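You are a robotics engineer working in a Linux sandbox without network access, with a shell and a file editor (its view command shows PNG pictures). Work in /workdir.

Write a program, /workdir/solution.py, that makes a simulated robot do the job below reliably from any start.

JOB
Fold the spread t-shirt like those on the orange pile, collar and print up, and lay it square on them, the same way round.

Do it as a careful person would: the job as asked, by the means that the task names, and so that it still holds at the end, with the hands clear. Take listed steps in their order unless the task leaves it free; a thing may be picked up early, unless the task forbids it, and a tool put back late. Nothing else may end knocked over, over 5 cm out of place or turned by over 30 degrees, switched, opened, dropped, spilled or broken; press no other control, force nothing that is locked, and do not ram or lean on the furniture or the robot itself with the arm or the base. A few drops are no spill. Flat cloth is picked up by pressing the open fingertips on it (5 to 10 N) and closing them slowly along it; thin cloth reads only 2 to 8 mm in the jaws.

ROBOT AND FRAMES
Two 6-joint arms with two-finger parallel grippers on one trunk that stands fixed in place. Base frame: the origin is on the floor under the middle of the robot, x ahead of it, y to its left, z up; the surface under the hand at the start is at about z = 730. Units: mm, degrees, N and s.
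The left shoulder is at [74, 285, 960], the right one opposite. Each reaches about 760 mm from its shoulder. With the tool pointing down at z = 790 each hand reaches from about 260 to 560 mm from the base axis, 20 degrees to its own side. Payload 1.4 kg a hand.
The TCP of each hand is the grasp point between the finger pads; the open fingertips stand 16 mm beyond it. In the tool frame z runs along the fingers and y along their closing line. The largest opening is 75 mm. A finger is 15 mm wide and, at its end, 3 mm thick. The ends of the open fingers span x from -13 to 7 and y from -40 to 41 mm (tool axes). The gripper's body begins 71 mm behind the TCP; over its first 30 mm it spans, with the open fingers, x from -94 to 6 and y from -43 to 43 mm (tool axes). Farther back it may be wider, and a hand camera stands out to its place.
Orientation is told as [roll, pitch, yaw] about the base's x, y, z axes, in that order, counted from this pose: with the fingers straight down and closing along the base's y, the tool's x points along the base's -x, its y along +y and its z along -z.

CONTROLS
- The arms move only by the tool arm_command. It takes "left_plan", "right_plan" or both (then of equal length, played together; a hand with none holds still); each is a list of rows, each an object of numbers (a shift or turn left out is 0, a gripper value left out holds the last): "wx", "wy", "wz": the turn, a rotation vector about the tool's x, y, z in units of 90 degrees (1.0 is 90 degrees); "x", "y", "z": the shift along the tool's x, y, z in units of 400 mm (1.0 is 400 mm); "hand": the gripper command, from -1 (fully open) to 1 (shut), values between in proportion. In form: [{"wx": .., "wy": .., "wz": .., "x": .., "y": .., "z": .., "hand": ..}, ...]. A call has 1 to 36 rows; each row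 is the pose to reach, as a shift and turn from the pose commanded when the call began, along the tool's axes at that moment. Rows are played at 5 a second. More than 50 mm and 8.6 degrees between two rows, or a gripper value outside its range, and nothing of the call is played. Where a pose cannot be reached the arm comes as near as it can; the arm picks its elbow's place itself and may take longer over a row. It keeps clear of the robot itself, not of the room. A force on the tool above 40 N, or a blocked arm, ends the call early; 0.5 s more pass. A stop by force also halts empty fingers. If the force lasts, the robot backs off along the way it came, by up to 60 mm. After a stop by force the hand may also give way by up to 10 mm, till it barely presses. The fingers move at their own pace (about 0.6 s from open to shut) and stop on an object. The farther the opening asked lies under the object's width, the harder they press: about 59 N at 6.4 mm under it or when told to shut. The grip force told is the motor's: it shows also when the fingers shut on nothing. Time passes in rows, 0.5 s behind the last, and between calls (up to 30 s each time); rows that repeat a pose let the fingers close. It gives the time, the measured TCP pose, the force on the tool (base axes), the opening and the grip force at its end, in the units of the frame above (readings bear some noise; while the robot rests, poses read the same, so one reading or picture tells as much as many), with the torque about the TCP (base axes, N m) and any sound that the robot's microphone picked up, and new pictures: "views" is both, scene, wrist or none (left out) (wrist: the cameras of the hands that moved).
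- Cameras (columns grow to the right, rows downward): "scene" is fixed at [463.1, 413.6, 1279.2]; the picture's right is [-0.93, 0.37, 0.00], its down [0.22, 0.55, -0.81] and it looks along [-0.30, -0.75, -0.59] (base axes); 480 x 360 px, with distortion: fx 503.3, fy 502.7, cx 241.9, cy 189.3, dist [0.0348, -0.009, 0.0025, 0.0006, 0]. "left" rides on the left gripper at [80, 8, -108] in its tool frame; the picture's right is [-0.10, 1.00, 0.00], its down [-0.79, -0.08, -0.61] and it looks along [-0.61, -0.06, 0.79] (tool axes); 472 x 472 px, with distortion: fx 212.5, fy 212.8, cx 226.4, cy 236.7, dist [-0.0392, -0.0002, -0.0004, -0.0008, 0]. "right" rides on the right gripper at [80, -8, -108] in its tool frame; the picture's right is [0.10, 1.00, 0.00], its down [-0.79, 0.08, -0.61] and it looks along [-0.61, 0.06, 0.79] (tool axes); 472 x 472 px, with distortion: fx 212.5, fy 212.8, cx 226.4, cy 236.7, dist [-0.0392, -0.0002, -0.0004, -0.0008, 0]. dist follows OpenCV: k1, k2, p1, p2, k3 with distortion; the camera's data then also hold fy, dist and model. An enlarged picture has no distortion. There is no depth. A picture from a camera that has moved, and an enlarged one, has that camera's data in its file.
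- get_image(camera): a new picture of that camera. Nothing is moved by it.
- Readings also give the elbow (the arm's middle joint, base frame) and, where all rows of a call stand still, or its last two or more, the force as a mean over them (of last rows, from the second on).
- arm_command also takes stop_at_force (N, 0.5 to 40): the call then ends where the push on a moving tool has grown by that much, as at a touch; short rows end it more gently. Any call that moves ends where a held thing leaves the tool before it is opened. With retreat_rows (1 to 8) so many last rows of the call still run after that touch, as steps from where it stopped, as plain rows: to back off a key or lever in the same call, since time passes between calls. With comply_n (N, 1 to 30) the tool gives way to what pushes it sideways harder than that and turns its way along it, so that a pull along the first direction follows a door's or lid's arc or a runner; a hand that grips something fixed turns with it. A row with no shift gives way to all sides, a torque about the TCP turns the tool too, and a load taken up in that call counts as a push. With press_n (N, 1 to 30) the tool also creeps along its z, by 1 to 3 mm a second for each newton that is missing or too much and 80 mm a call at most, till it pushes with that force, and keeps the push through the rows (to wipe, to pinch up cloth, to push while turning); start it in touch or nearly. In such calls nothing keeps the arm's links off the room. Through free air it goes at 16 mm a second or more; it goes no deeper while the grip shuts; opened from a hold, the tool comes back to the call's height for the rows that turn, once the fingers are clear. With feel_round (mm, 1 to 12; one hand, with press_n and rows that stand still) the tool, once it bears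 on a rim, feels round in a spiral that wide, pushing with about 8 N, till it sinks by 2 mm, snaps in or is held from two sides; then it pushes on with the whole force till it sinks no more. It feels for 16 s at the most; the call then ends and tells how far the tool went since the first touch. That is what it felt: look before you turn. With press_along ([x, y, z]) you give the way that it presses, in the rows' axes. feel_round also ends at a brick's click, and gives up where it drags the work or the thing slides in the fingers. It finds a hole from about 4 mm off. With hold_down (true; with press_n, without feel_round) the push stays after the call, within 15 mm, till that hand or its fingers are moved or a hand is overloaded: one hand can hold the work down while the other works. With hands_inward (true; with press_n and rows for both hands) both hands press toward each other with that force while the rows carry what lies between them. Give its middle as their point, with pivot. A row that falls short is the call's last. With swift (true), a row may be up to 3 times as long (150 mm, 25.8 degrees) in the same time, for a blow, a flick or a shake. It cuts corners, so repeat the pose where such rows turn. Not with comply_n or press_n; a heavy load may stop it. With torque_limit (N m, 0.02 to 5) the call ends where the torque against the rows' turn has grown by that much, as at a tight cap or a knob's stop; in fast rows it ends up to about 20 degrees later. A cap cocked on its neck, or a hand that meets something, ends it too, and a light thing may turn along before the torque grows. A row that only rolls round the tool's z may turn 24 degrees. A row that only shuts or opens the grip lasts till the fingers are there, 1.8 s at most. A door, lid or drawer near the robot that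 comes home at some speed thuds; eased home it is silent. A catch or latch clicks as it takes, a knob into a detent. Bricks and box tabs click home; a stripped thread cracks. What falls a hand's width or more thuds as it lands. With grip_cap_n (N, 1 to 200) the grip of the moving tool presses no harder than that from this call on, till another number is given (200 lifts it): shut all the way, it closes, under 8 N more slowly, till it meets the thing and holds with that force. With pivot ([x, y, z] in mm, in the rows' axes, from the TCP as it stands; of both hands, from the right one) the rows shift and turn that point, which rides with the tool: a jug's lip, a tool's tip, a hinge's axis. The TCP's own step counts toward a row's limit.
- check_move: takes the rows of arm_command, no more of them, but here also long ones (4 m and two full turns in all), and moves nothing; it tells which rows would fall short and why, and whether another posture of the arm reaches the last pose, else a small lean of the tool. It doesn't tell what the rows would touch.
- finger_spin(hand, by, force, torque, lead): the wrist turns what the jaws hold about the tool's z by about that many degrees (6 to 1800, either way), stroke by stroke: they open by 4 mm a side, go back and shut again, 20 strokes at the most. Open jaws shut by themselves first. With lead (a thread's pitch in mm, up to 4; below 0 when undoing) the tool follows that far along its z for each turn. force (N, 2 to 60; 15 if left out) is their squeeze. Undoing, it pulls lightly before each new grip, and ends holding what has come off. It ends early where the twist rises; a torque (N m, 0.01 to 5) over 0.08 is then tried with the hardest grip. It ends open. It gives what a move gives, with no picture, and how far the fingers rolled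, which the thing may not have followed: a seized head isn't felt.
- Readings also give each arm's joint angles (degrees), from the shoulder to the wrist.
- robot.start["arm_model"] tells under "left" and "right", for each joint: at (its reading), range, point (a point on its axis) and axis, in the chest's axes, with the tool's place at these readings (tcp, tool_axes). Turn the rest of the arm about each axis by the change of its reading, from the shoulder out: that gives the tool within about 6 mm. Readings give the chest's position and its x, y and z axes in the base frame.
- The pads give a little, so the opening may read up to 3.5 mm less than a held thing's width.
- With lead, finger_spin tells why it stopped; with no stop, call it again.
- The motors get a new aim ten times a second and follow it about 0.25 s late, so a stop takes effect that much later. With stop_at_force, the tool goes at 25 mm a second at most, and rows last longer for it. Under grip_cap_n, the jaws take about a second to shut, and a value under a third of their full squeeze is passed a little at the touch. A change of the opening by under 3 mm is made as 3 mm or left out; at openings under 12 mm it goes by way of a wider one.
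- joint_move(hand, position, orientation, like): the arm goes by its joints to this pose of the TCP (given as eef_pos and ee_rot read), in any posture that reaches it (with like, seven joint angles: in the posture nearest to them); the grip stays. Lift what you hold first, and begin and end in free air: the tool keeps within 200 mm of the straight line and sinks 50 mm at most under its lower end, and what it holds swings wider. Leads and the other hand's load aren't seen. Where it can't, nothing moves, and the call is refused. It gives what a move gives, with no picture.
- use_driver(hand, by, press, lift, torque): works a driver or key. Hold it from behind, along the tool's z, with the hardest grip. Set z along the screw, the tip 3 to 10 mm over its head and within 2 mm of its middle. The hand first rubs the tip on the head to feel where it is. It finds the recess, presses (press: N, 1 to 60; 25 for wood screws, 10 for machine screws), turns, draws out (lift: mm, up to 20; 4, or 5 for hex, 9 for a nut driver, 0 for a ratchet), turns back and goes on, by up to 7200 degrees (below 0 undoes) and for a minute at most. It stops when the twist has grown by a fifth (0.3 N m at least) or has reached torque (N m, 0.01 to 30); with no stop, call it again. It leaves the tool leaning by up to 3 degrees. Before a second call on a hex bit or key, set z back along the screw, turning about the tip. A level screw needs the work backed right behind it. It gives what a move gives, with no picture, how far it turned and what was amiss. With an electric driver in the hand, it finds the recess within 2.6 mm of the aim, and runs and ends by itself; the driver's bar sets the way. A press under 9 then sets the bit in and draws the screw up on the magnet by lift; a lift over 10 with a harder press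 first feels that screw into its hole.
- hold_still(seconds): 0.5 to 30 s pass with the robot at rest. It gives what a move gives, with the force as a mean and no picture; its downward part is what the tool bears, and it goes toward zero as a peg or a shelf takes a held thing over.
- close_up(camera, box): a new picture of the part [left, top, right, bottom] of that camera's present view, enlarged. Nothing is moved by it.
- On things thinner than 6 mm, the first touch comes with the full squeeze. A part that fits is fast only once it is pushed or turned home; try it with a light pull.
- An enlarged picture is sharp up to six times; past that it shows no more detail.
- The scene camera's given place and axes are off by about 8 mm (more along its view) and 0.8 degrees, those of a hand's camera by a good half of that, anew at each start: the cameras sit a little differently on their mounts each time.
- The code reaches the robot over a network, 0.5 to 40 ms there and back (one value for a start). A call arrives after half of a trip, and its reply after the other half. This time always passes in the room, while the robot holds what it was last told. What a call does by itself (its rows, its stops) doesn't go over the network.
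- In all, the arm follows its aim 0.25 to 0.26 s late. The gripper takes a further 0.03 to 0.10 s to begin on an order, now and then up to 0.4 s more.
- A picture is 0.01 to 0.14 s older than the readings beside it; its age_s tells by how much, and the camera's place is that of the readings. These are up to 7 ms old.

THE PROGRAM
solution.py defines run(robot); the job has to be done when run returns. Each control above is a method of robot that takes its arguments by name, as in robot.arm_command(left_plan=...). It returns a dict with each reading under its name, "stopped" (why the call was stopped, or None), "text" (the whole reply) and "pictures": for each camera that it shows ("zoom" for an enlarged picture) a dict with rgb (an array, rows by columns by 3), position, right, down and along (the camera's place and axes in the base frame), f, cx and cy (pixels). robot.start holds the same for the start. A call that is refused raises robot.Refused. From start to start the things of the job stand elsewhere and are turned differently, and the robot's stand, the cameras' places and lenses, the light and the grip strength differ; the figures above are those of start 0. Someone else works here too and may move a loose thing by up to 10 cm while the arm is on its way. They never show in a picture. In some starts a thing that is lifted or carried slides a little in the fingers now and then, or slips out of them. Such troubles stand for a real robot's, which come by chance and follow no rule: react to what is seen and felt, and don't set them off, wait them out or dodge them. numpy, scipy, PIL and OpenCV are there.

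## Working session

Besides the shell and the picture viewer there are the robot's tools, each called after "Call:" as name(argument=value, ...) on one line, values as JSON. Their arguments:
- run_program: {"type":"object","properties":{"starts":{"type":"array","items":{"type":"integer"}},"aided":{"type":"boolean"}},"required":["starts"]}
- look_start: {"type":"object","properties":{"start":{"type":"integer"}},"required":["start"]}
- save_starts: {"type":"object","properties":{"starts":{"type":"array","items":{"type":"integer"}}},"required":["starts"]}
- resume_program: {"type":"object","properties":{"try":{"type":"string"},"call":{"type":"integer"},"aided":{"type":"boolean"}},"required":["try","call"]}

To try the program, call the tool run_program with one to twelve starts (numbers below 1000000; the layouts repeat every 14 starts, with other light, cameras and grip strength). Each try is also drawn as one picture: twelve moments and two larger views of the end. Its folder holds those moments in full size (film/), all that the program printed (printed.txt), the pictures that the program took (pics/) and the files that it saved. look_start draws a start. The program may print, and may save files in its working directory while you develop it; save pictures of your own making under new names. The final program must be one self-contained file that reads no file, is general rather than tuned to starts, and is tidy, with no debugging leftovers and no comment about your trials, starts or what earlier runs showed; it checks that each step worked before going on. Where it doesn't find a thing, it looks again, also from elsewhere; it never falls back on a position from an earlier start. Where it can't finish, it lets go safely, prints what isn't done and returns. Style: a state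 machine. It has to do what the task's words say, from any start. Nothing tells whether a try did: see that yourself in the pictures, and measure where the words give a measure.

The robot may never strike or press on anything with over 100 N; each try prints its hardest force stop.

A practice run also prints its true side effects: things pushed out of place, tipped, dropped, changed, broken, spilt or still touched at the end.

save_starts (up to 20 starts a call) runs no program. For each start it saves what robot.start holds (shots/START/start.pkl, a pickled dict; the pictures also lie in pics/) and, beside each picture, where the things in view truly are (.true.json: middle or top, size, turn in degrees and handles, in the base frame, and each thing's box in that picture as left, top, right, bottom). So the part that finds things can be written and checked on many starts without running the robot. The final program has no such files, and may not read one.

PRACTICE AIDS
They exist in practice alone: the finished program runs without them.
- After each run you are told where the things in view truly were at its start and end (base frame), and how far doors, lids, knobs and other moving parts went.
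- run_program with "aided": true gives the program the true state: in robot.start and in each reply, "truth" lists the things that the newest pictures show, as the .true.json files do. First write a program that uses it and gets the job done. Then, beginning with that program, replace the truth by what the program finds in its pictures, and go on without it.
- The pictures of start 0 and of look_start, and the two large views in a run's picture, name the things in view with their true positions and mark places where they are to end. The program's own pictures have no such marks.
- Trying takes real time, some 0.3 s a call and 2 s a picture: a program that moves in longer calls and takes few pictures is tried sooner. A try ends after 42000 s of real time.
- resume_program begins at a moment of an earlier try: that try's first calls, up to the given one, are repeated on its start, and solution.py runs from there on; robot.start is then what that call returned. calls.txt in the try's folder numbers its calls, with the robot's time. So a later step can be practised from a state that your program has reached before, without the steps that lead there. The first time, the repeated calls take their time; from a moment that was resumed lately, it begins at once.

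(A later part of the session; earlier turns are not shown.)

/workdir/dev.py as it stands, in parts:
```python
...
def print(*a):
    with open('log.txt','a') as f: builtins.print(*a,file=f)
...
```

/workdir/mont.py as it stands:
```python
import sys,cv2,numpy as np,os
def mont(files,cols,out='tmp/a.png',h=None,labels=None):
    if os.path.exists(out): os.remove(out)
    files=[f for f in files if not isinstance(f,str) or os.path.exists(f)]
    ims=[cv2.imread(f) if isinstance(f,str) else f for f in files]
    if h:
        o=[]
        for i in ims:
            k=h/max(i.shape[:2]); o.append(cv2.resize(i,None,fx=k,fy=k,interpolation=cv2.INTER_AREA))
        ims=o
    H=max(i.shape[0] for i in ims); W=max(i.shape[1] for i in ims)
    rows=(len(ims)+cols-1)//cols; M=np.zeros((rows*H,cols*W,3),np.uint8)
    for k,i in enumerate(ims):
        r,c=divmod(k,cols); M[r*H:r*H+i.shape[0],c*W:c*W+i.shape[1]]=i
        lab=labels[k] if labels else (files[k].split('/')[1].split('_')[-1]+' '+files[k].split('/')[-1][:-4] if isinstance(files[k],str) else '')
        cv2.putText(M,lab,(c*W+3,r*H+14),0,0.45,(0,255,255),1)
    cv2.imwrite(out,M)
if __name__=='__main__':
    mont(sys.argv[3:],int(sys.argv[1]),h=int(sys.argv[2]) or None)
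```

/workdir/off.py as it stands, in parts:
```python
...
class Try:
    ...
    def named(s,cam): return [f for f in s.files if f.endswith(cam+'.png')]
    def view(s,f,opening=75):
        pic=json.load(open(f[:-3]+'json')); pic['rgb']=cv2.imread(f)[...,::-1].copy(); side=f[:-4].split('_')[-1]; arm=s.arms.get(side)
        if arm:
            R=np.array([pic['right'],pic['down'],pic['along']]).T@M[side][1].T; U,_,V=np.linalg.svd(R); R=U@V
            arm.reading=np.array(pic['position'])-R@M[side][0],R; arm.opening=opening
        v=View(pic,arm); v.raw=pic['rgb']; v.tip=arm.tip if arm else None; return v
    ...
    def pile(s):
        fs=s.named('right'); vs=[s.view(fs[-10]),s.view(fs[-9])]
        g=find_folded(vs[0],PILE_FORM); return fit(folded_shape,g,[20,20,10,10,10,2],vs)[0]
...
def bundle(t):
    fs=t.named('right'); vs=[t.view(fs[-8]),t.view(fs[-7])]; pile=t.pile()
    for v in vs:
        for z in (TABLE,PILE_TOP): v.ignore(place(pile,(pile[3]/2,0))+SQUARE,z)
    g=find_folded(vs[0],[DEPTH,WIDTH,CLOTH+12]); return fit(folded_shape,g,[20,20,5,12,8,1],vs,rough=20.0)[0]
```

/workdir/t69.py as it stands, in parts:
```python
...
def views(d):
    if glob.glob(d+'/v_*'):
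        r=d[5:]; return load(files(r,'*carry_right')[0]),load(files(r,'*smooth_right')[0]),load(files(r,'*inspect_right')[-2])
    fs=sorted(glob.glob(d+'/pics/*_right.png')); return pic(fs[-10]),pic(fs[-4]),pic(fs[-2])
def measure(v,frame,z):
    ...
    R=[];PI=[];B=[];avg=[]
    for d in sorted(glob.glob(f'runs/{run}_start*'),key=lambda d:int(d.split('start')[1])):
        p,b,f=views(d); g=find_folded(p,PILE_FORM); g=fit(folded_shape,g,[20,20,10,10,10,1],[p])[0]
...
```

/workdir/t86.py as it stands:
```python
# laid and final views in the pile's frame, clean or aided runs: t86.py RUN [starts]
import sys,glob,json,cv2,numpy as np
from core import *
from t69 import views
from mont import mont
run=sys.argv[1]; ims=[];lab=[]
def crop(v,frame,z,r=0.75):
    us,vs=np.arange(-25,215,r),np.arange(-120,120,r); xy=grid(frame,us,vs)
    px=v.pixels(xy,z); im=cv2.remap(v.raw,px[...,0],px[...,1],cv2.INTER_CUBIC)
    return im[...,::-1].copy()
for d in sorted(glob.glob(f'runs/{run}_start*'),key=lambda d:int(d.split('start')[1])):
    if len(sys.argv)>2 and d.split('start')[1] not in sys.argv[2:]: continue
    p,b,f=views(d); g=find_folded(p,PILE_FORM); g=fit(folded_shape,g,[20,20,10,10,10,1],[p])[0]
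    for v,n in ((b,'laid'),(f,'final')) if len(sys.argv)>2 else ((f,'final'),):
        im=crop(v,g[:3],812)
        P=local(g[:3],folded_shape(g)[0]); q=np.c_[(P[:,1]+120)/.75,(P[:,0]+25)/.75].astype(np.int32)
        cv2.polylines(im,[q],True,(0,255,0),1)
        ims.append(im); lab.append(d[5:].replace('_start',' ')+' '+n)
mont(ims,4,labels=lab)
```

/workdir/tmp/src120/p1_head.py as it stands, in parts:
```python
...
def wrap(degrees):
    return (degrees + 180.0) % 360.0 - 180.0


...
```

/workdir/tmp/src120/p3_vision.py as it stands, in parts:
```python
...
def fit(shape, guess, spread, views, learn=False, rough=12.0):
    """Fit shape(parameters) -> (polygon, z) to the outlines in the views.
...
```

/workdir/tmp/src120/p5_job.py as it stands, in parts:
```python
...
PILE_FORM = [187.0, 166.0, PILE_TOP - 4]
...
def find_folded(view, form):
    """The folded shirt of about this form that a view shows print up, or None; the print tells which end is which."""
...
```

Call:
run_program(starts=[220,221,222,223,224,225,226,227,228,229,230,231])

```text
start 220: the program ran to its end; ended at 229 s after 182 calls; force stops 0; side effects: none; picture: runs/120_start220/film.png
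truly, at the start (base frame, mm): orange t-shirt middle [481.0, -89.0, 732.0], its own corners (two of the hem, then the upper outer ends) [[695.0, -227.0, 732.0], [677.0, 73.0, 732.0], [366.0, 134.0, 733.0], [394.0, -325.0, 733.0]], the middle of its top edge [301.0, -100.0, 732.0], 100% lying open; folded orange t-shirt middle [362.0, -521.0, 781.0], turned -90.0 degrees; folded orange t-shirt middle [368.0, -523.0, 760.0], turned -89.0 degrees; folded orange t-shirt middle [362.0, -518.0, 740.0], turned -91.0 degrees
truly, at the end (base frame, mm): orange t-shirt middle [351.0, -527.0, 802.0], its own corners (two of the hem, then the upper outer ends) [[447.0, -513.0, 800.0], [451.0, -550.0, 800.0], [397.0, -519.0, 803.0], [348.0, -507.0, 799.0]], the middle of its top edge [429.0, -531.0, 798.0], 31% lying open; folded orange t-shirt middle [362.0, -522.0, 781.0], turned -90.0 degrees; folded orange t-shirt middle [368.0, -523.0, 760.0], turned -89.0 degrees; folded orange t-shirt middle [362.0, -518.0, 740.0], turned -91.0 degrees
Done: the shirt lies on the pile, its size off by 17 mm and its edges by up to 11 mm

start 221: the program ran to its end; ended at 237 s after 189 calls; force stops 0; side effects: none; picture: runs/120_start221/film.png
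truly, at the start (base frame, mm): orange t-shirt middle [479.0, 92.0, 732.0], its own corners (two of the hem, then the upper outer ends) [[618.0, -120.0, 732.0], [723.0, 162.0, 732.0], [465.0, 344.0, 733.0], [303.0, -88.0, 733.0]], the middle of its top edge [310.0, 156.0, 732.0], 100% lying open; folded orange t-shirt middle [362.0, -371.0, 781.0], turned -90.0 degrees; folded orange t-shirt middle [368.0, -373.0, 760.0], turned -89.0 degrees; folded orange t-shirt middle [362.0, -368.0, 740.0], turned -91.0 degrees
truly, at the end (base frame, mm): orange t-shirt middle [346.0, -377.0, 802.0], its own corners (two of the hem, then the upper outer ends) [[441.0, -358.0, 802.0], [429.0, -418.0, 798.0], [397.0, -348.0, 806.0], [319.0, -339.0, 800.0]], the middle of its top edge [440.0, -378.0, 800.0], 28% lying open; folded orange t-shirt middle [362.0, -371.0, 781.0], turned -90.0 degrees; folded orange t-shirt middle [368.0, -373.0, 760.0], turned -89.0 degrees; folded orange t-shirt middle [362.0, -368.0, 740.0], turned -91.0 degrees
Done: the shirt lies on the pile, its size off by 10 mm and its edges by up to 13 mm

start 222: the program ran to its end; ended at 225 s after 180 calls; force stops 0; side effects: none; picture: runs/120_start222/film.png
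truly, at the start (base frame, mm): orange t-shirt middle [428.0, 1.0, 732.0], its own corners (two of the hem, then the upper outer ends) [[590.0, -195.0, 732.0], [664.0, 97.0, 732.0], [387.0, 249.0, 733.0], [274.0, -197.0, 733.0]], the middle of its top edge [254.0, 45.0, 732.0], 100% lying open; folded orange t-shirt middle [312.0, -421.0, 781.0], turned -90.0 degrees; folded orange t-shirt middle [318.0, -423.0, 760.0], turned -89.0 degrees; folded orange t-shirt middle [312.0, -418.0, 740.0], turned -91.0 degrees
truly, at the end (base frame, mm): orange t-shirt middle [309.0, -429.0, 802.0], its own corners (two of the hem, then the upper outer ends) [[393.0, -424.0, 801.0], [391.0, -462.0, 798.0], [357.0, -396.0, 805.0], [294.0, -414.0, 801.0]], the middle of its top edge [401.0, -438.0, 801.0], 28% lying open; folded orange t-shirt middle [312.0, -423.0, 781.0], turned -91.0 degrees; folded orange t-shirt middle [319.0, -425.0, 760.0], turned -90.0 degrees; folded orange t-shirt middle [312.0, -419.0, 740.0], turned -92.0 degrees
Done: the shirt lies on the pile, its size off by 10 mm and its edges by up to 10 mm

start 223: the program ran to its end; ended at 222 s after 176 calls; force stops 0; side effects: none; picture: runs/120_start223/film.png
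truly, at the start (base frame, mm): orange t-shirt middle [374.0, -90.0, 732.0], its own corners (two of the hem, then the upper outer ends) [[575.0, -247.0, 732.0], [584.0, 54.0, 732.0], [280.0, 143.0, 733.0], [266.0, -317.0, 733.0]], the middle of its top edge [194.0, -85.0, 732.0], 100% lying open; folded orange t-shirt middle [312.0, -471.0, 781.0], turned -90.0 degrees; folded orange t-shirt middle [318.0, -473.0, 760.0], turned -89.0 degrees; folded orange t-shirt middle [312.0, -468.0, 740.0], turned -91.0 degrees
truly, at the end (base frame, mm): orange t-shirt middle [308.0, -479.0, 802.0], its own corners (two of the hem, then the upper outer ends) [[406.0, -465.0, 802.0], [406.0, -511.0, 802.0], [342.0, -452.0, 812.0], [343.0, -477.0, 796.0]], the middle of its top edge [384.0, -494.0, 796.0], 29% lying open; folded orange t-shirt middle [312.0, -471.0, 781.0], turned -90.0 degrees; folded orange t-shirt middle [318.0, -473.0, 760.0], turned -89.0 degrees; folded orange t-shirt middle [312.0, -468.0, 740.0], turned -91.0 degrees
Done: the shirt lies on the pile, its size off by 12 mm and its edges by up to 7 mm

start 224: the program ran to its end; ended at 227 s after 177 calls; force stops 0; side effects: none; picture: runs/120_start224/film.png
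truly, at the start (base frame, mm): orange t-shirt middle [420.0, -46.0, 732.0], its own corners (two of the hem, then the upper outer ends) [[610.0, -215.0, 732.0], [639.0, 84.0, 733.0], [342.0, 193.0, 733.0], [297.0, -265.0, 733.0]], the middle of its top edge [241.0, -28.0, 732.0], 100% lying open; folded orange t-shirt middle [312.0, -521.0, 781.0], turned -90.0 degrees; folded orange t-shirt middle [318.0, -523.0, 760.0], turned -89.0 degrees; folded orange t-shirt middle [312.0, -518.0, 740.0], turned -91.0 degrees
truly, at the end (base frame, mm): orange t-shirt middle [309.0, -519.0, 802.0], its own corners (two of the hem, then the upper outer ends) [[406.0, -486.0, 803.0], [412.0, -540.0, 799.0], [329.0, -484.0, 812.0], [286.0, -491.0, 799.0]], the middle of its top edge [387.0, -524.0, 797.0], 29% lying open; folded orange t-shirt middle [312.0, -521.0, 781.0], turned -90.0 degrees; folded orange t-shirt middle [318.0, -523.0, 760.0], turned -89.0 degrees; folded orange t-shirt middle [312.0, -518.0, 740.0], turned -91.0 degrees
Done: the shirt lies on the pile, its size off by 12 mm and its edges by up to 16 mm

start 225: the program ran to its end; ended at 224 s after 187 calls; force stops 0; side effects: none; picture: runs/120_start225/film.png
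truly, at the start (base frame, mm): orange t-shirt middle [494.0, 42.0, 732.0], its own corners (two of the hem, then the upper outer ends) [[702.0, -105.0, 732.0], [697.0, 196.0, 732.0], [389.0, 270.0, 733.0], [397.0, -190.0, 733.0]], the middle of its top edge [314.0, 39.0, 732.0], 100% lying open; folded orange t-shirt middle [412.0, -371.0, 781.0], turned -90.0 degrees; folded orange t-shirt middle [418.0, -373.0, 760.0], turned -89.0 degrees; folded orange t-shirt middle [412.0, -368.0, 740.0], turned -91.0 degrees
truly, at the end (base frame, mm): orange t-shirt middle [398.0, -380.0, 802.0], its own corners (two of the hem, then the upper outer ends) [[491.0, -357.0, 804.0], [483.0, -403.0, 798.0], [444.0, -361.0, 809.0], [436.0, -381.0, 805.0]], the middle of its top edge [479.0, -399.0, 797.0], 29% lying open; folded orange t-shirt middle [412.0, -372.0, 781.0], turned -90.0 degrees; folded orange t-shirt middle [418.0, -373.0, 760.0], turned -89.0 degrees; folded orange t-shirt middle [412.0, -368.0, 740.0], turned -91.0 degrees
Done: the shirt lies on the pile, its size off by 19 mm and its edges by up to 22 mm

start 226: the program ran to its end; ended at 221 s after 178 calls; force stops 0; side effects: none; picture: runs/120_start226/film.png
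truly, at the start (base frame, mm): orange t-shirt middle [397.0, 90.0, 732.0], its own corners (two of the hem, then the upper outer ends) [[622.0, -29.0, 732.0], [578.0, 269.0, 732.0], [264.0, 303.0, 733.0], [331.0, -152.0, 733.0]], the middle of its top edge [219.0, 64.0, 732.0], 100% lying open; folded orange t-shirt middle [312.0, -321.0, 781.0], turned -90.0 degrees; folded orange t-shirt middle [319.0, -323.0, 760.0], turned -89.0 degrees; folded orange t-shirt middle [313.0, -318.0, 740.0], turned -91.0 degrees
truly, at the end (base frame, mm): orange t-shirt middle [302.0, -318.0, 802.0], its own corners (two of the hem, then the upper outer ends) [[380.0, -277.0, 801.0], [384.0, -328.0, 798.0], [353.0, -279.0, 805.0], [291.0, -326.0, 796.0]], the middle of its top edge [397.0, -311.0, 794.0], 28% lying open; folded orange t-shirt middle [312.0, -321.0, 781.0], turned -90.0 degrees; folded orange t-shirt middle [319.0, -323.0, 760.0], turned -89.0 degrees; folded orange t-shirt middle [313.0, -318.0, 740.0], turned -91.0 degrees
Done: the shirt lies on the pile, its size off by 8 mm and its edges by up to 19 mm

start 227: the program ran to its end; ended at 202 s after 163 calls; force stops 0; side effects: none; picture: runs/120_start227/film.png
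truly, at the start (base frame, mm): orange t-shirt middle [526.0, 88.0, 732.0], its own corners (two of the hem, then the upper outer ends) [[709.0, -89.0, 732.0], [750.0, 209.0, 732.0], [457.0, 329.0, 733.0], [395.0, -127.0, 733.0]], the middle of its top edge [348.0, 112.0, 732.0], 100% lying open; folded orange t-shirt middle [412.0, -321.0, 781.0], turned -90.0 degrees; folded orange t-shirt middle [419.0, -323.0, 760.0], turned -89.0 degrees; folded orange t-shirt middle [413.0, -318.0, 740.0], turned -91.0 degrees
truly, at the end (base frame, mm): orange t-shirt middle [404.0, -323.0, 804.0], its own corners (two of the hem, then the upper outer ends) [[492.0, -295.0, 801.0], [492.0, -338.0, 798.0], [441.0, -286.0, 808.0], [425.0, -320.0, 796.0]], the middle of its top edge [481.0, -340.0, 798.0], 27% lying open; folded orange t-shirt middle [412.0, -321.0, 781.0], turned -90.0 degrees; folded orange t-shirt middle [419.0, -323.0, 760.0], turned -89.0 degrees; folded orange t-shirt middle [413.0, -318.0, 740.0], turned -91.0 degrees
smooth: right hand out of reach, approached as far as the arm can
Done: the shirt lies on the pile, its size off by 10 mm and its edges by up to 7 mm

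start 228: the program ran to its end; ended at 243 s after 193 calls; force stops 0; side effects: none; picture: runs/120_start228/film.png
truly, at the start (base frame, mm): orange t-shirt middle [416.0, -57.0, 732.0], its own corners (two of the hem, then the upper outer ends) [[636.0, -185.0, 732.0], [604.0, 115.0, 733.0], [291.0, 162.0, 733.0], [340.0, -296.0, 733.0]], the middle of its top edge [237.0, -76.0, 732.0], 100% lying open; folded orange t-shirt middle [312.0, -471.0, 781.0], turned -90.0 degrees; folded orange t-shirt middle [318.0, -473.0, 760.0], turned -89.0 degrees; folded orange t-shirt middle [312.0, -468.0, 740.0], turned -91.0 degrees
truly, at the end (base frame, mm): orange t-shirt middle [296.0, -487.0, 802.0], its own corners (two of the hem, then the upper outer ends) [[396.0, -481.0, 811.0], [393.0, -538.0, 799.0], [311.0, -440.0, 813.0], [295.0, -484.0, 797.0]], the middle of its top edge [382.0, -483.0, 803.0], 29% lying open; folded orange t-shirt middle [309.0, -476.0, 781.0], turned -91.0 degrees; folded orange t-shirt middle [316.0, -478.0, 760.0], turned -90.0 degrees; folded orange t-shirt middle [310.0, -472.0, 740.0], turned -92.0 degrees
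Done: the shirt lies on the pile, its size off by 9 mm and its edges by up to 22 mm

start 229: the program ran to its end; ended at 221 s after 180 calls; force stops 0; side effects: none; picture: runs/120_start229/film.png
truly, at the start (base frame, mm): orange t-shirt middle [509.0, 101.0, 732.0], its own corners (two of the hem, then the upper outer ends) [[728.0, -29.0, 732.0], [699.0, 271.0, 732.0], [386.0, 321.0, 733.0], [431.0, -138.0, 733.0]], the middle of its top edge [330.0, 84.0, 732.0], 100% lying open; folded orange t-shirt middle [412.0, -371.0, 781.0], turned -90.0 degrees; folded orange t-shirt middle [418.0, -373.0, 760.0], turned -89.0 degrees; folded orange t-shirt middle [412.0, -368.0, 740.0], turned -91.0 degrees
truly, at the end (base frame, mm): orange t-shirt middle [400.0, -372.0, 802.0], its own corners (two of the hem, then the upper outer ends) [[483.0, -370.0, 800.0], [473.0, -398.0, 797.0], [451.0, -351.0, 800.0], [386.0, -341.0, 801.0]], the middle of its top edge [493.0, -381.0, 801.0], 29% lying open; folded orange t-shirt middle [412.0, -371.0, 781.0], turned -90.0 degrees; folded orange t-shirt middle [418.0, -373.0, 760.0], turned -89.0 degrees; folded orange t-shirt middle [412.0, -368.0, 740.0], turned -91.0 degrees
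Done: the shirt lies on the pile, its size off by 18 mm and its edges by up to 17 mm

start 230: the program ran to its end; ended at 233 s after 199 calls; force stops 0; side effects: none; picture: runs/120_start230/film.png
truly, at the start (base frame, mm): orange t-shirt middle [501.0, 123.0, 732.0], its own corners (two of the hem, then the upper outer ends) [[678.0, -60.0, 732.0], [729.0, 237.0, 732.0], [440.0, 366.0, 733.0], [363.0, -87.0, 733.0]], the middle of its top edge [324.0, 153.0, 732.0], 100% lying open; folded orange t-shirt middle [412.0, -321.0, 781.0], turned -90.0 degrees; folded orange t-shirt middle [418.0, -323.0, 760.0], turned -89.0 degrees; folded orange t-shirt middle [412.0, -318.0, 740.0], turned -91.0 degrees
truly, at the end (base frame, mm): orange t-shirt middle [394.0, -316.0, 802.0], its own corners (two of the hem, then the upper outer ends) [[481.0, -304.0, 801.0], [491.0, -352.0, 799.0], [421.0, -268.0, 814.0], [409.0, -313.0, 797.0]], the middle of its top edge [478.0, -296.0, 803.0], 28% lying open; folded orange t-shirt middle [412.0, -321.0, 781.0], turned -90.0 degrees; folded orange t-shirt middle [418.0, -323.0, 760.0], turned -89.0 degrees; folded orange t-shirt middle [412.0, -318.0, 740.0], turned -91.0 degrees
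Done: the shirt lies on the pile, its size off by 8 mm and its edges by up to 22 mm

start 231: the program ran to its end; ended at 216 s after 180 calls; force stops 0; side effects: none; picture: runs/120_start231/film.png
truly, at the start (base frame, mm): orange t-shirt middle [429.0, 78.0, 732.0], its own corners (two of the hem, then the upper outer ends) [[627.0, -81.0, 732.0], [641.0, 219.0, 732.0], [338.0, 312.0, 733.0], [318.0, -148.0, 733.0]], the middle of its top edge [249.0, 86.0, 732.0], 100% lying open; folded orange t-shirt middle [312.0, -371.0, 781.0], turned -90.0 degrees; folded orange t-shirt middle [318.0, -373.0, 760.0], turned -89.0 degrees; folded orange t-shirt middle [312.0, -368.0, 740.0], turned -91.0 degrees
truly, at the end (base frame, mm): orange t-shirt middle [311.0, -380.0, 802.0], its own corners (two of the hem, then the upper outer ends) [[395.0, -352.0, 800.0], [394.0, -414.0, 798.0], [354.0, -345.0, 805.0], [291.0, -358.0, 801.0]], the middle of its top edge [409.0, -383.0, 793.0], 30% lying open; folded orange t-shirt middle [312.0, -372.0, 781.0], turned -90.0 degrees; folded orange t-shirt middle [318.0, -373.0, 760.0], turned -89.0 degrees; folded orange t-shirt middle [312.0, -368.0, 740.0], turned -91.0 degrees
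Done: the shirt lies on the pile, its size off by 17 mm and its edges by up to 14 mm
```

```bash
cd /workdir; python t86.py 120 220 221 222 223 224 225 && cp tmp/a.png tmp/a1.png && python t86.py 120 226 228 229 230 231 && cp tmp/a.png tmp/a2.png; ls runs/120_start227/pics/*.png | xargs -n1 basename | tr '\n' ' '; python - <<'EOF'
L=[l.split() for l in open(f'/workdir/runs/120_start227/calls.txt') if l[0].isdigit()]
out=[];last=0
for n,t,_,name in [l[:4] for l in L]:
    out.append(f'{n}:{name[:3] if name!="arm_command" else ""}{float(t)-last:.1f}'); last=float(t)
print(' '.join(out[115:]))
EOF
```

```text
000_left.png 000_right.png 000_scene.png 002_left.png 003_right.png 004_scene.png 006_left.png 007_right.png 010_left.png 011_right.png 013_right.png 016_right.png 018_left.png 019_right.png 020_scene.png 031_left.png 032_right.png 033_scene.png 036_left.png 037_right.png 043_left.png 044_right.png 057_left.png 058_right.png 059_scene.png 061_left.png 062_right.png 069_left.png 070_right.png 081_left.png 082_right.png 083_scene.png 087_left.png 092_left.png 100_right.png 105_right.png 112_left.png 123_right.png 125_right.png 128_right.png 130_right.png 132_right.png 145_right.png 151_right.png 153_right.png 168_left.png 169_right.png 170_scene.png 172_right.png 174_left.png 175_right.png 176_scene.png 178_right.png 180_left.png 181_right.png 182_scene.png 184_right.png 186_right.png 116:1.2 117:0.7 118:0.7 119:1.1 120:2.4 121:0.8 122:5.9 123:get0.0 124:3.4 125:0.9 126:2.1 127:3.3 128:get0.1 129:2.3 130:get0.0 131:2.4 132:0.9 133:0.8 134:1.1 135:0.7 136:che0.0 137:6.4 138:0.7 139:1.7 140:joi0.7 141:joi0.8 142:1.5 143:2.3 144:get0.0 145:get0.0 146:get0.1 147:3.0 148:get0.1 149:3.2 150:get0.0 151:get0.1 152:get0.0 153:3.0 154:get0.1 155:2.4 156:get0.0 157:get0.1 158:get0.0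 159:1.7 160:get0.0 161:2.3 162:get0.0 163:2.5
```

View /workdir/tmp/a1.png

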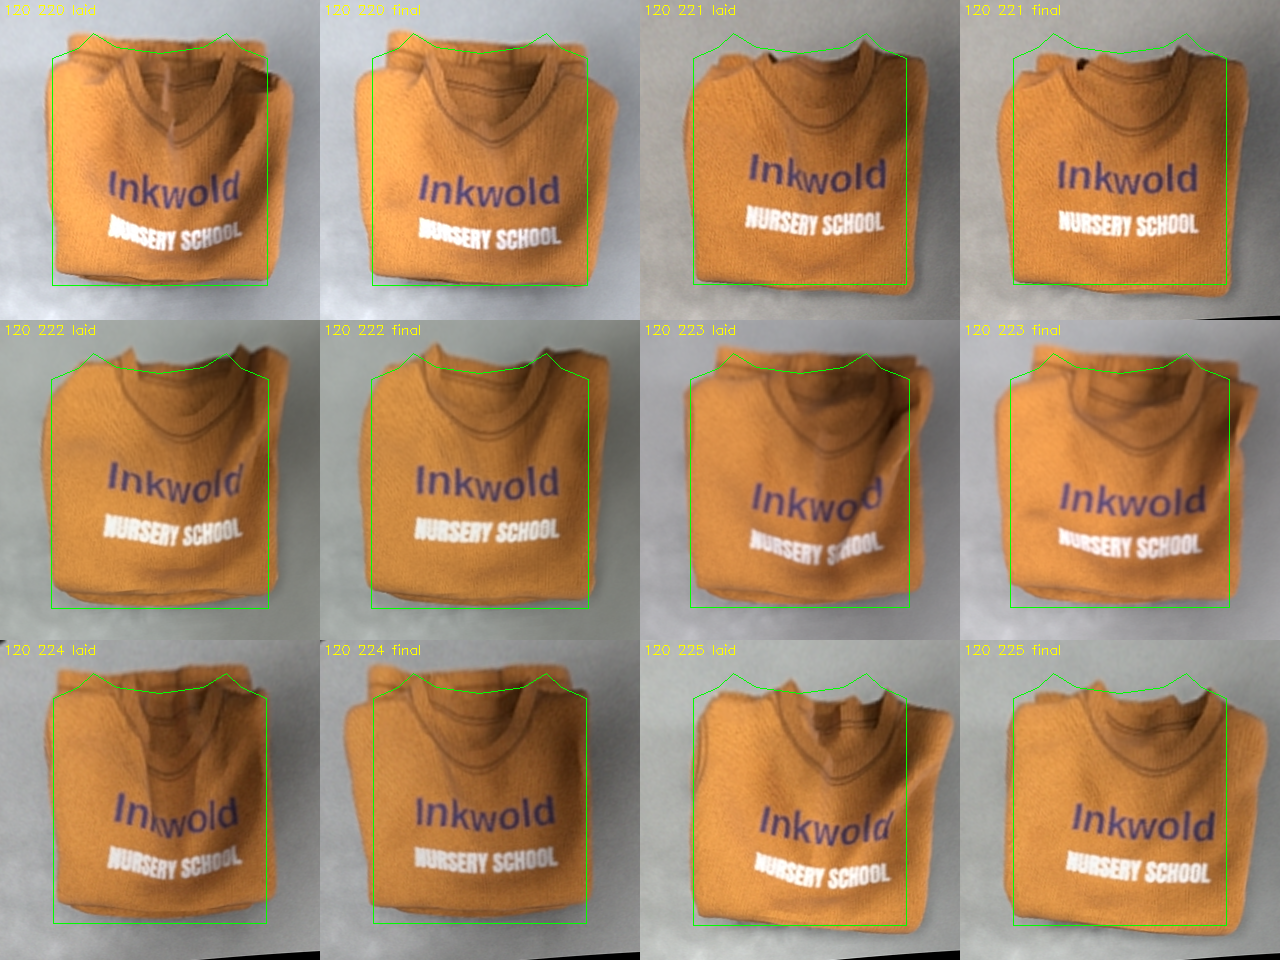

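View /workdir/tmp/a2.png

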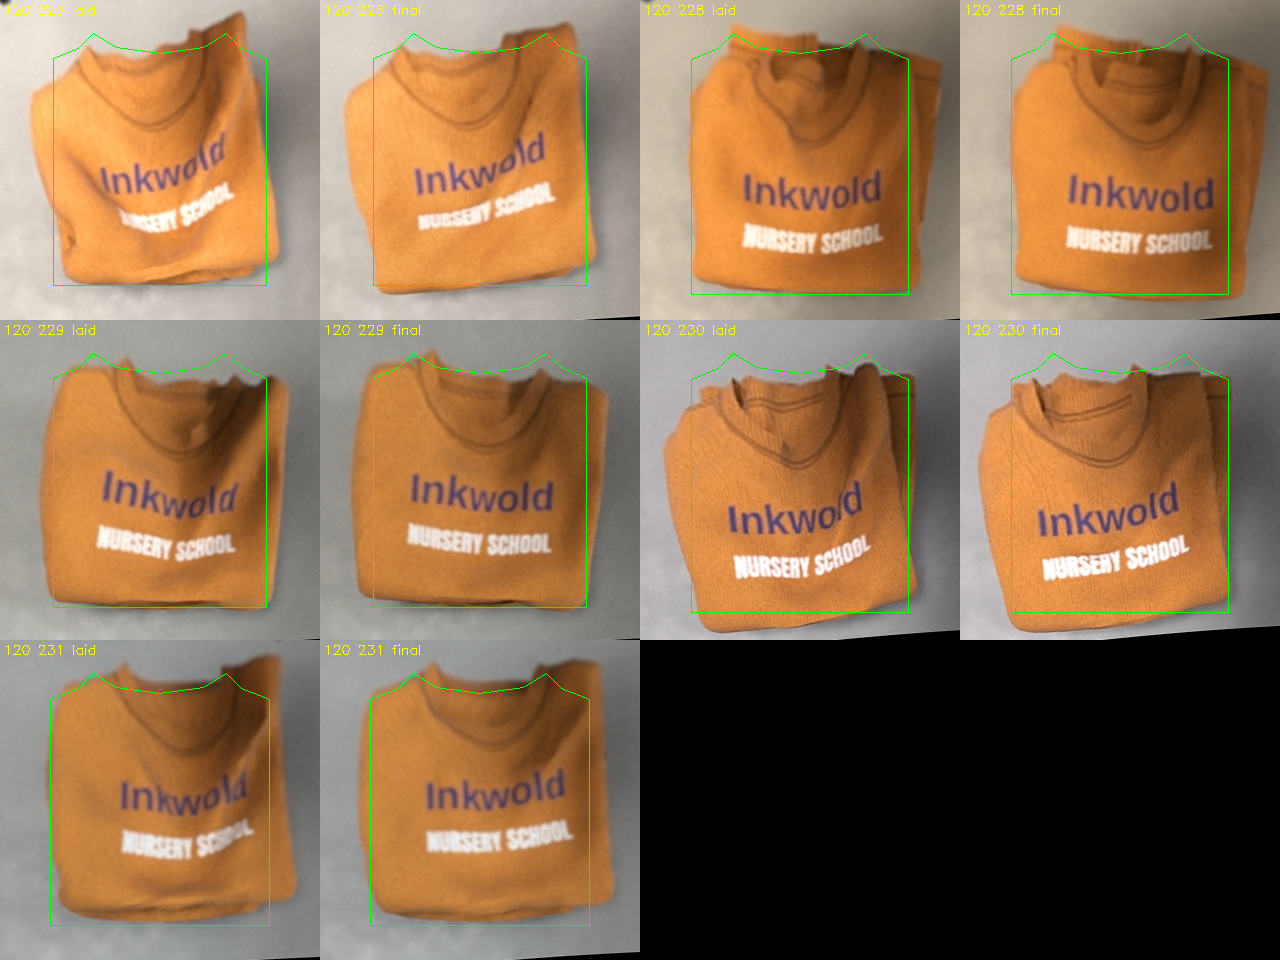

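View /workdir/runs/120_start227/film.png

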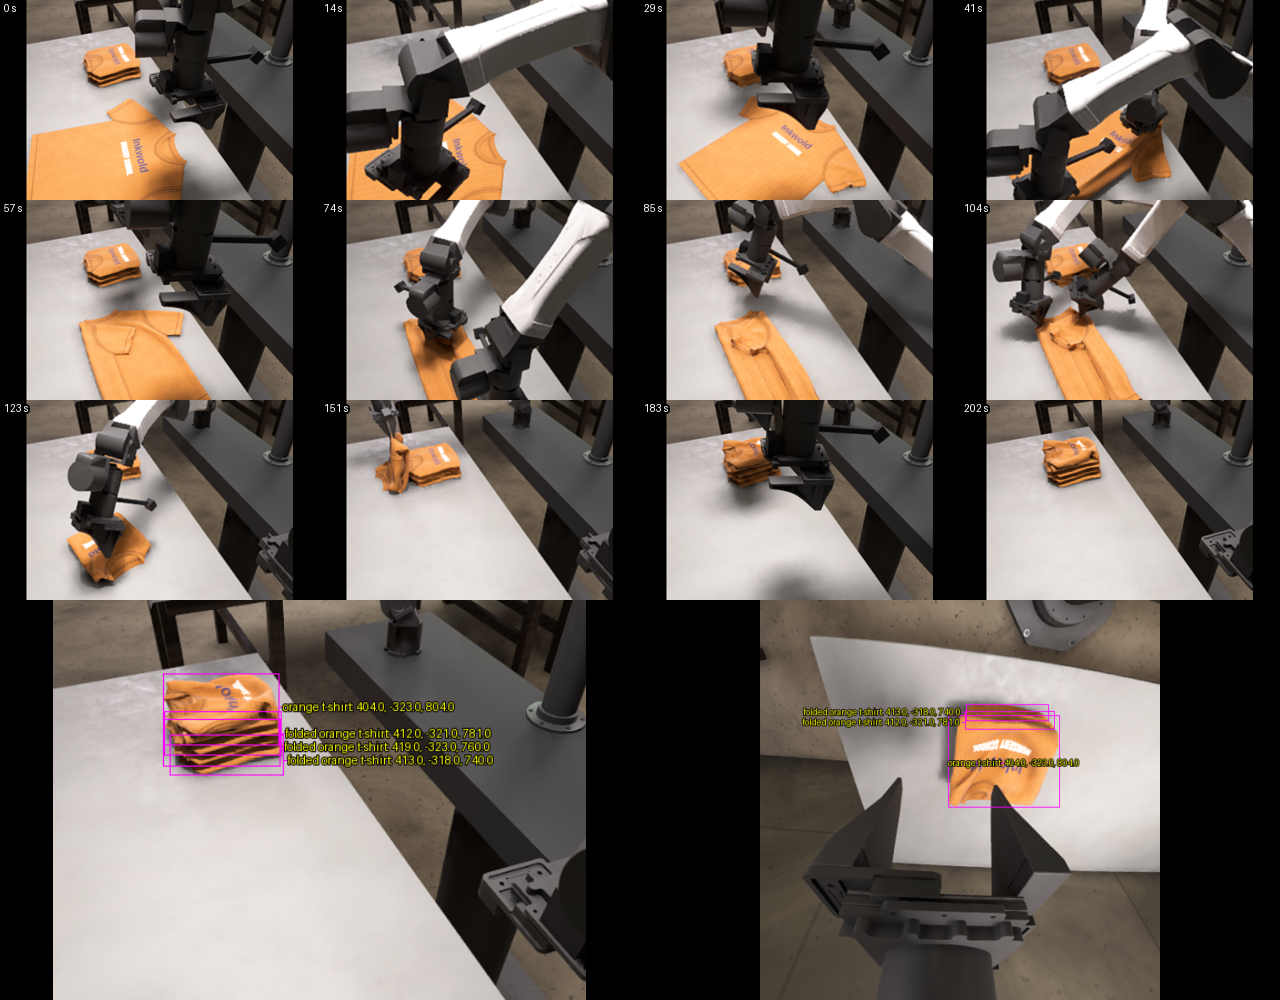

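```bash
cd /workdir; python - <<'EOF'
import glob
for d in sorted(glob.glob('/workdir/runs/120_*')):
    L=[l.split() for l in open(d+'/calls.txt') if l[0].isdigit()]
    out=[]
    for a,b in zip(L,L[1:]):
        if a[3]=='check_move': out.append(round(float(b[1])-float(a[1]),1))
    print(d[-3:],out)
EOF
cat > t99.py <<'EOF'
# bundle features before the carry against the final skew
from off import *
from t69 import views,measure
from mont import mont
from show import top
rows=[];ims=[];hang=[]
for run in ('071','072','093','118','120'):
  for d in sorted(glob.glob(f'runs/{run}_start*')):
    s=int(d.split('start')[1])
    if s in (213,227): continue
    t=Try(run,s); fs=t.named('right'); pile=t.pile(); sh=bundle(t); v=t.view(fs[-8]); v.hidden[298:]=1
    b,im=measure(v,sh[:3],752)
    p,l,f=views(d); g=find_folded(p,PILE_FORM); g=fit(folded_shape,g,[20,20,10,10,10,1],[p])[0]
    r=measure(f,g[:3],812)[0]; la=measure(l,g[:3],812)[0]
    h=t.view(fs[-5],4)
    rows.append([s,pile[0],pile[1],sh[0],sh[1],wrap(sh[2]+90),sh[3],sh[4],b[0],b[1],b[2],b[-1]-b[-3],b[3]+b[7],b[6]+b[10],b[7]-b[3],b[8]-b[4],b[10]-b[6],r[0],r[2],r[3],r[4],r[7],r[8],r[8]-r[4],la[8]-la[4],r[-1]-r[-3]])
    ims.append(im[...,::-1].astype(np.uint8)); hang.append(h.raw[40:330,60:400,::-1].copy())
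X=np.array(rows); K='s px py bx by bang blen bwid pang pu pv foldang shmid foldmid w35 w70 w150 ANG V N35 N70 F35 F70 W70 LW70 FOLDANG'.split()
pickle.dump((K,X,ims,hang),open('tmp/t99.pkl','wb')); X=np.where(np.isnan(X),np.nanmean(X,0),X)
print(dict(zip(K,X.mean(0).round(1).tolist()))); print(dict(zip(K,X.std(0).round(1).tolist())))
for y in ('ANG','V','N35','F35','W70','FOLDANG'):
    print(y,{k:round(float(np.corrcoef(X[:,i],X[:,K.index(y)])[0,1]),2) for i,k in enumerate(K[:17]) if abs(np.corrcoef(X[:,i],X[:,K.index(y)])[0,1])>.22})
o=np.argsort(X[:,K.index('ANG')]); pick=list(o[:8])+list(o[24:28])+list(o[-4:]); lab=['%d %.0f'%(X[i,0],X[i,K.index('ANG')]) for i in pick]
mont([hang[i] for i in pick],4,labels=lab); os.system('cp tmp/a.png tmp/a1.png'); mont([ims[i] for i in pick],4,labels=lab)
EOF
time python t99.py
```

```text
220 [2.5, 8.4, 2.2, 2.2, 2.1, 1.9, 1.8, 1.7, 1.8, 1.7, 1.7]
221 [2.7, 3.7, 2.1, 2.1, 2.1, 6.5, 1.7, 1.7, 1.7, 1.8, 1.8]
222 [2.3, 8.3, 2.1, 2.1, 2.1, 1.9, 1.7, 1.7, 1.7, 1.7, 1.7]
223 [2.3, 4.0, 2.6, 2.1, 2.1, 6.7, 1.8, 1.7, 1.7, 1.7, 1.7]
224 [2.5, 8.4, 2.2, 2.2, 2.2, 6.8, 1.8, 1.7, 1.8, 1.7]
225 [2.4, 3.7, 2.1, 2.1, 2.1, 1.7, 1.7, 1.7, 1.7, 1.7, 1.7]
226 [2.3, 7.1, 2.1, 2.1, 2.2, 1.8, 1.7, 1.8, 1.7, 1.7, 1.7]
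227 [2.3, 3.9, 2.1, 2.1, 2.1, 6.4]
228 [2.3, 8.2, 2.1, 2.1, 2.1, 2.0, 1.7, 1.8, 1.7, 1.8, 1.8]
229 [2.3, 2.3, 2.3, 2.2, 2.1, 2.0, 1.7, 1.9, 1.8, 1.8, 1.7]
230 [2.1, 3.0, 2.1, 2.1, 2.1, 1.9, 1.8, 1.7, 1.7, 1.7, 1.7]
231 [2.4, 2.5, 2.1, 2.1, 2.2, 1.9, 1.8, 1.7, 1.7, 1.8, 1.7]
{'s': 200.9, 'px': 441.4, 'py': -414.3, 'bx': 463.7, 'by': 116.5, 'bang': 15.3, 'blen': 189.5, 'bwid': 179.4, 'pang': 1.6, 'pu': 129.9, 'pv': -17.9, 'foldang': -2.1, 'shmid': 0.1, 'foldmid': -3.4, 'w35': 172.0, 'w70': 177.1, 'w150': 172.1, 'ANG': -1.0, 'V': 0.2, 'N35': -88.4, 'N70': -94.5, 'F35': 89.4, 'F70': 88.6, 'W70': 183.1, 'LW70': 177.0, 'FOLDANG': 0.6}
{'s': 17.2, 'px': 42.7, 'py': 65.9, 'bx': 29.9, 'by': 33.7, 'bang': 27.1, 'blen': 4.7, 'bwid': 6.8, 'pang': 25.5, 'pu': 12.5, 'pv': 9.5, 'foldang': 11.7, 'shmid': 9.9, 'foldmid': 10.0, 'w35': 11.5, 'w70': 8.8, 'w150': 10.7, 'ANG': 4.6, 'V': 6.4, 'N35': 8.8, 'N70': 6.5, 'F35': 8.8, 'F70': 7.9, 'W70': 6.8, 'LW70': 7.7, 'FOLDANG': 6.4}
ANG {'py': -0.23, 'bx': 0.27, 'bang': -0.37, 'pu': 0.24, 'pv': -0.44}
V {'s': 0.37, 'py': 0.28}
N35 {'blen': -0.27, 'pv': -0.24, 'foldmid': 0.24, 'w35': -0.35}
F35 {'bx': 0.23, 'bang': -0.37, 'bwid': 0.26, 'pv': -0.44, 'w70': 0.29}
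W70 {'px': 0.4, 'py': 0.26, 'bwid': 0.59, 'w35': 0.37, 'w70': 0.59}
FOLDANG {'pv': -0.31}/workdir/t69.py:18: RuntimeWarning: Mean of empty slice.
  P=np.argwhere(white).astype(float); m=P.mean(0); w,V=np.linalg.eigh(np.cov(P.T)); a=V[:,1]*np.sign(V[1,1])
numpy/_core/_methods.py:136: RuntimeWarning: invalid value encountered in divide
  ret = um.true_divide(
numpy/lib/_function_base_impl.py:571: RuntimeWarning: Mean of empty slice.
  avg = a.mean(axis, **keepdims_kw)
/workdir/t69.py:18: RuntimeWarning: Degrees of freedom <= 0 for slice
  P=np.argwhere(white).astype(float); m=P.mean(0); w,V=np.linalg.eigh(np.cov(P.T)); a=V[:,1]*np.sign(V[1,1])
numpy/lib/_function_base_impl.py:2914: RuntimeWarning: divide by zero encountered in divide
  c *= np.true_divide(1, fact)
numpy/lib/_function_base_impl.py:2914: RuntimeWarning: invalid value encountered in multiply
  c *= np.true_divide(1, fact)

real	0m38.269s
user	0m39.361s
sys	0m0.560s
```

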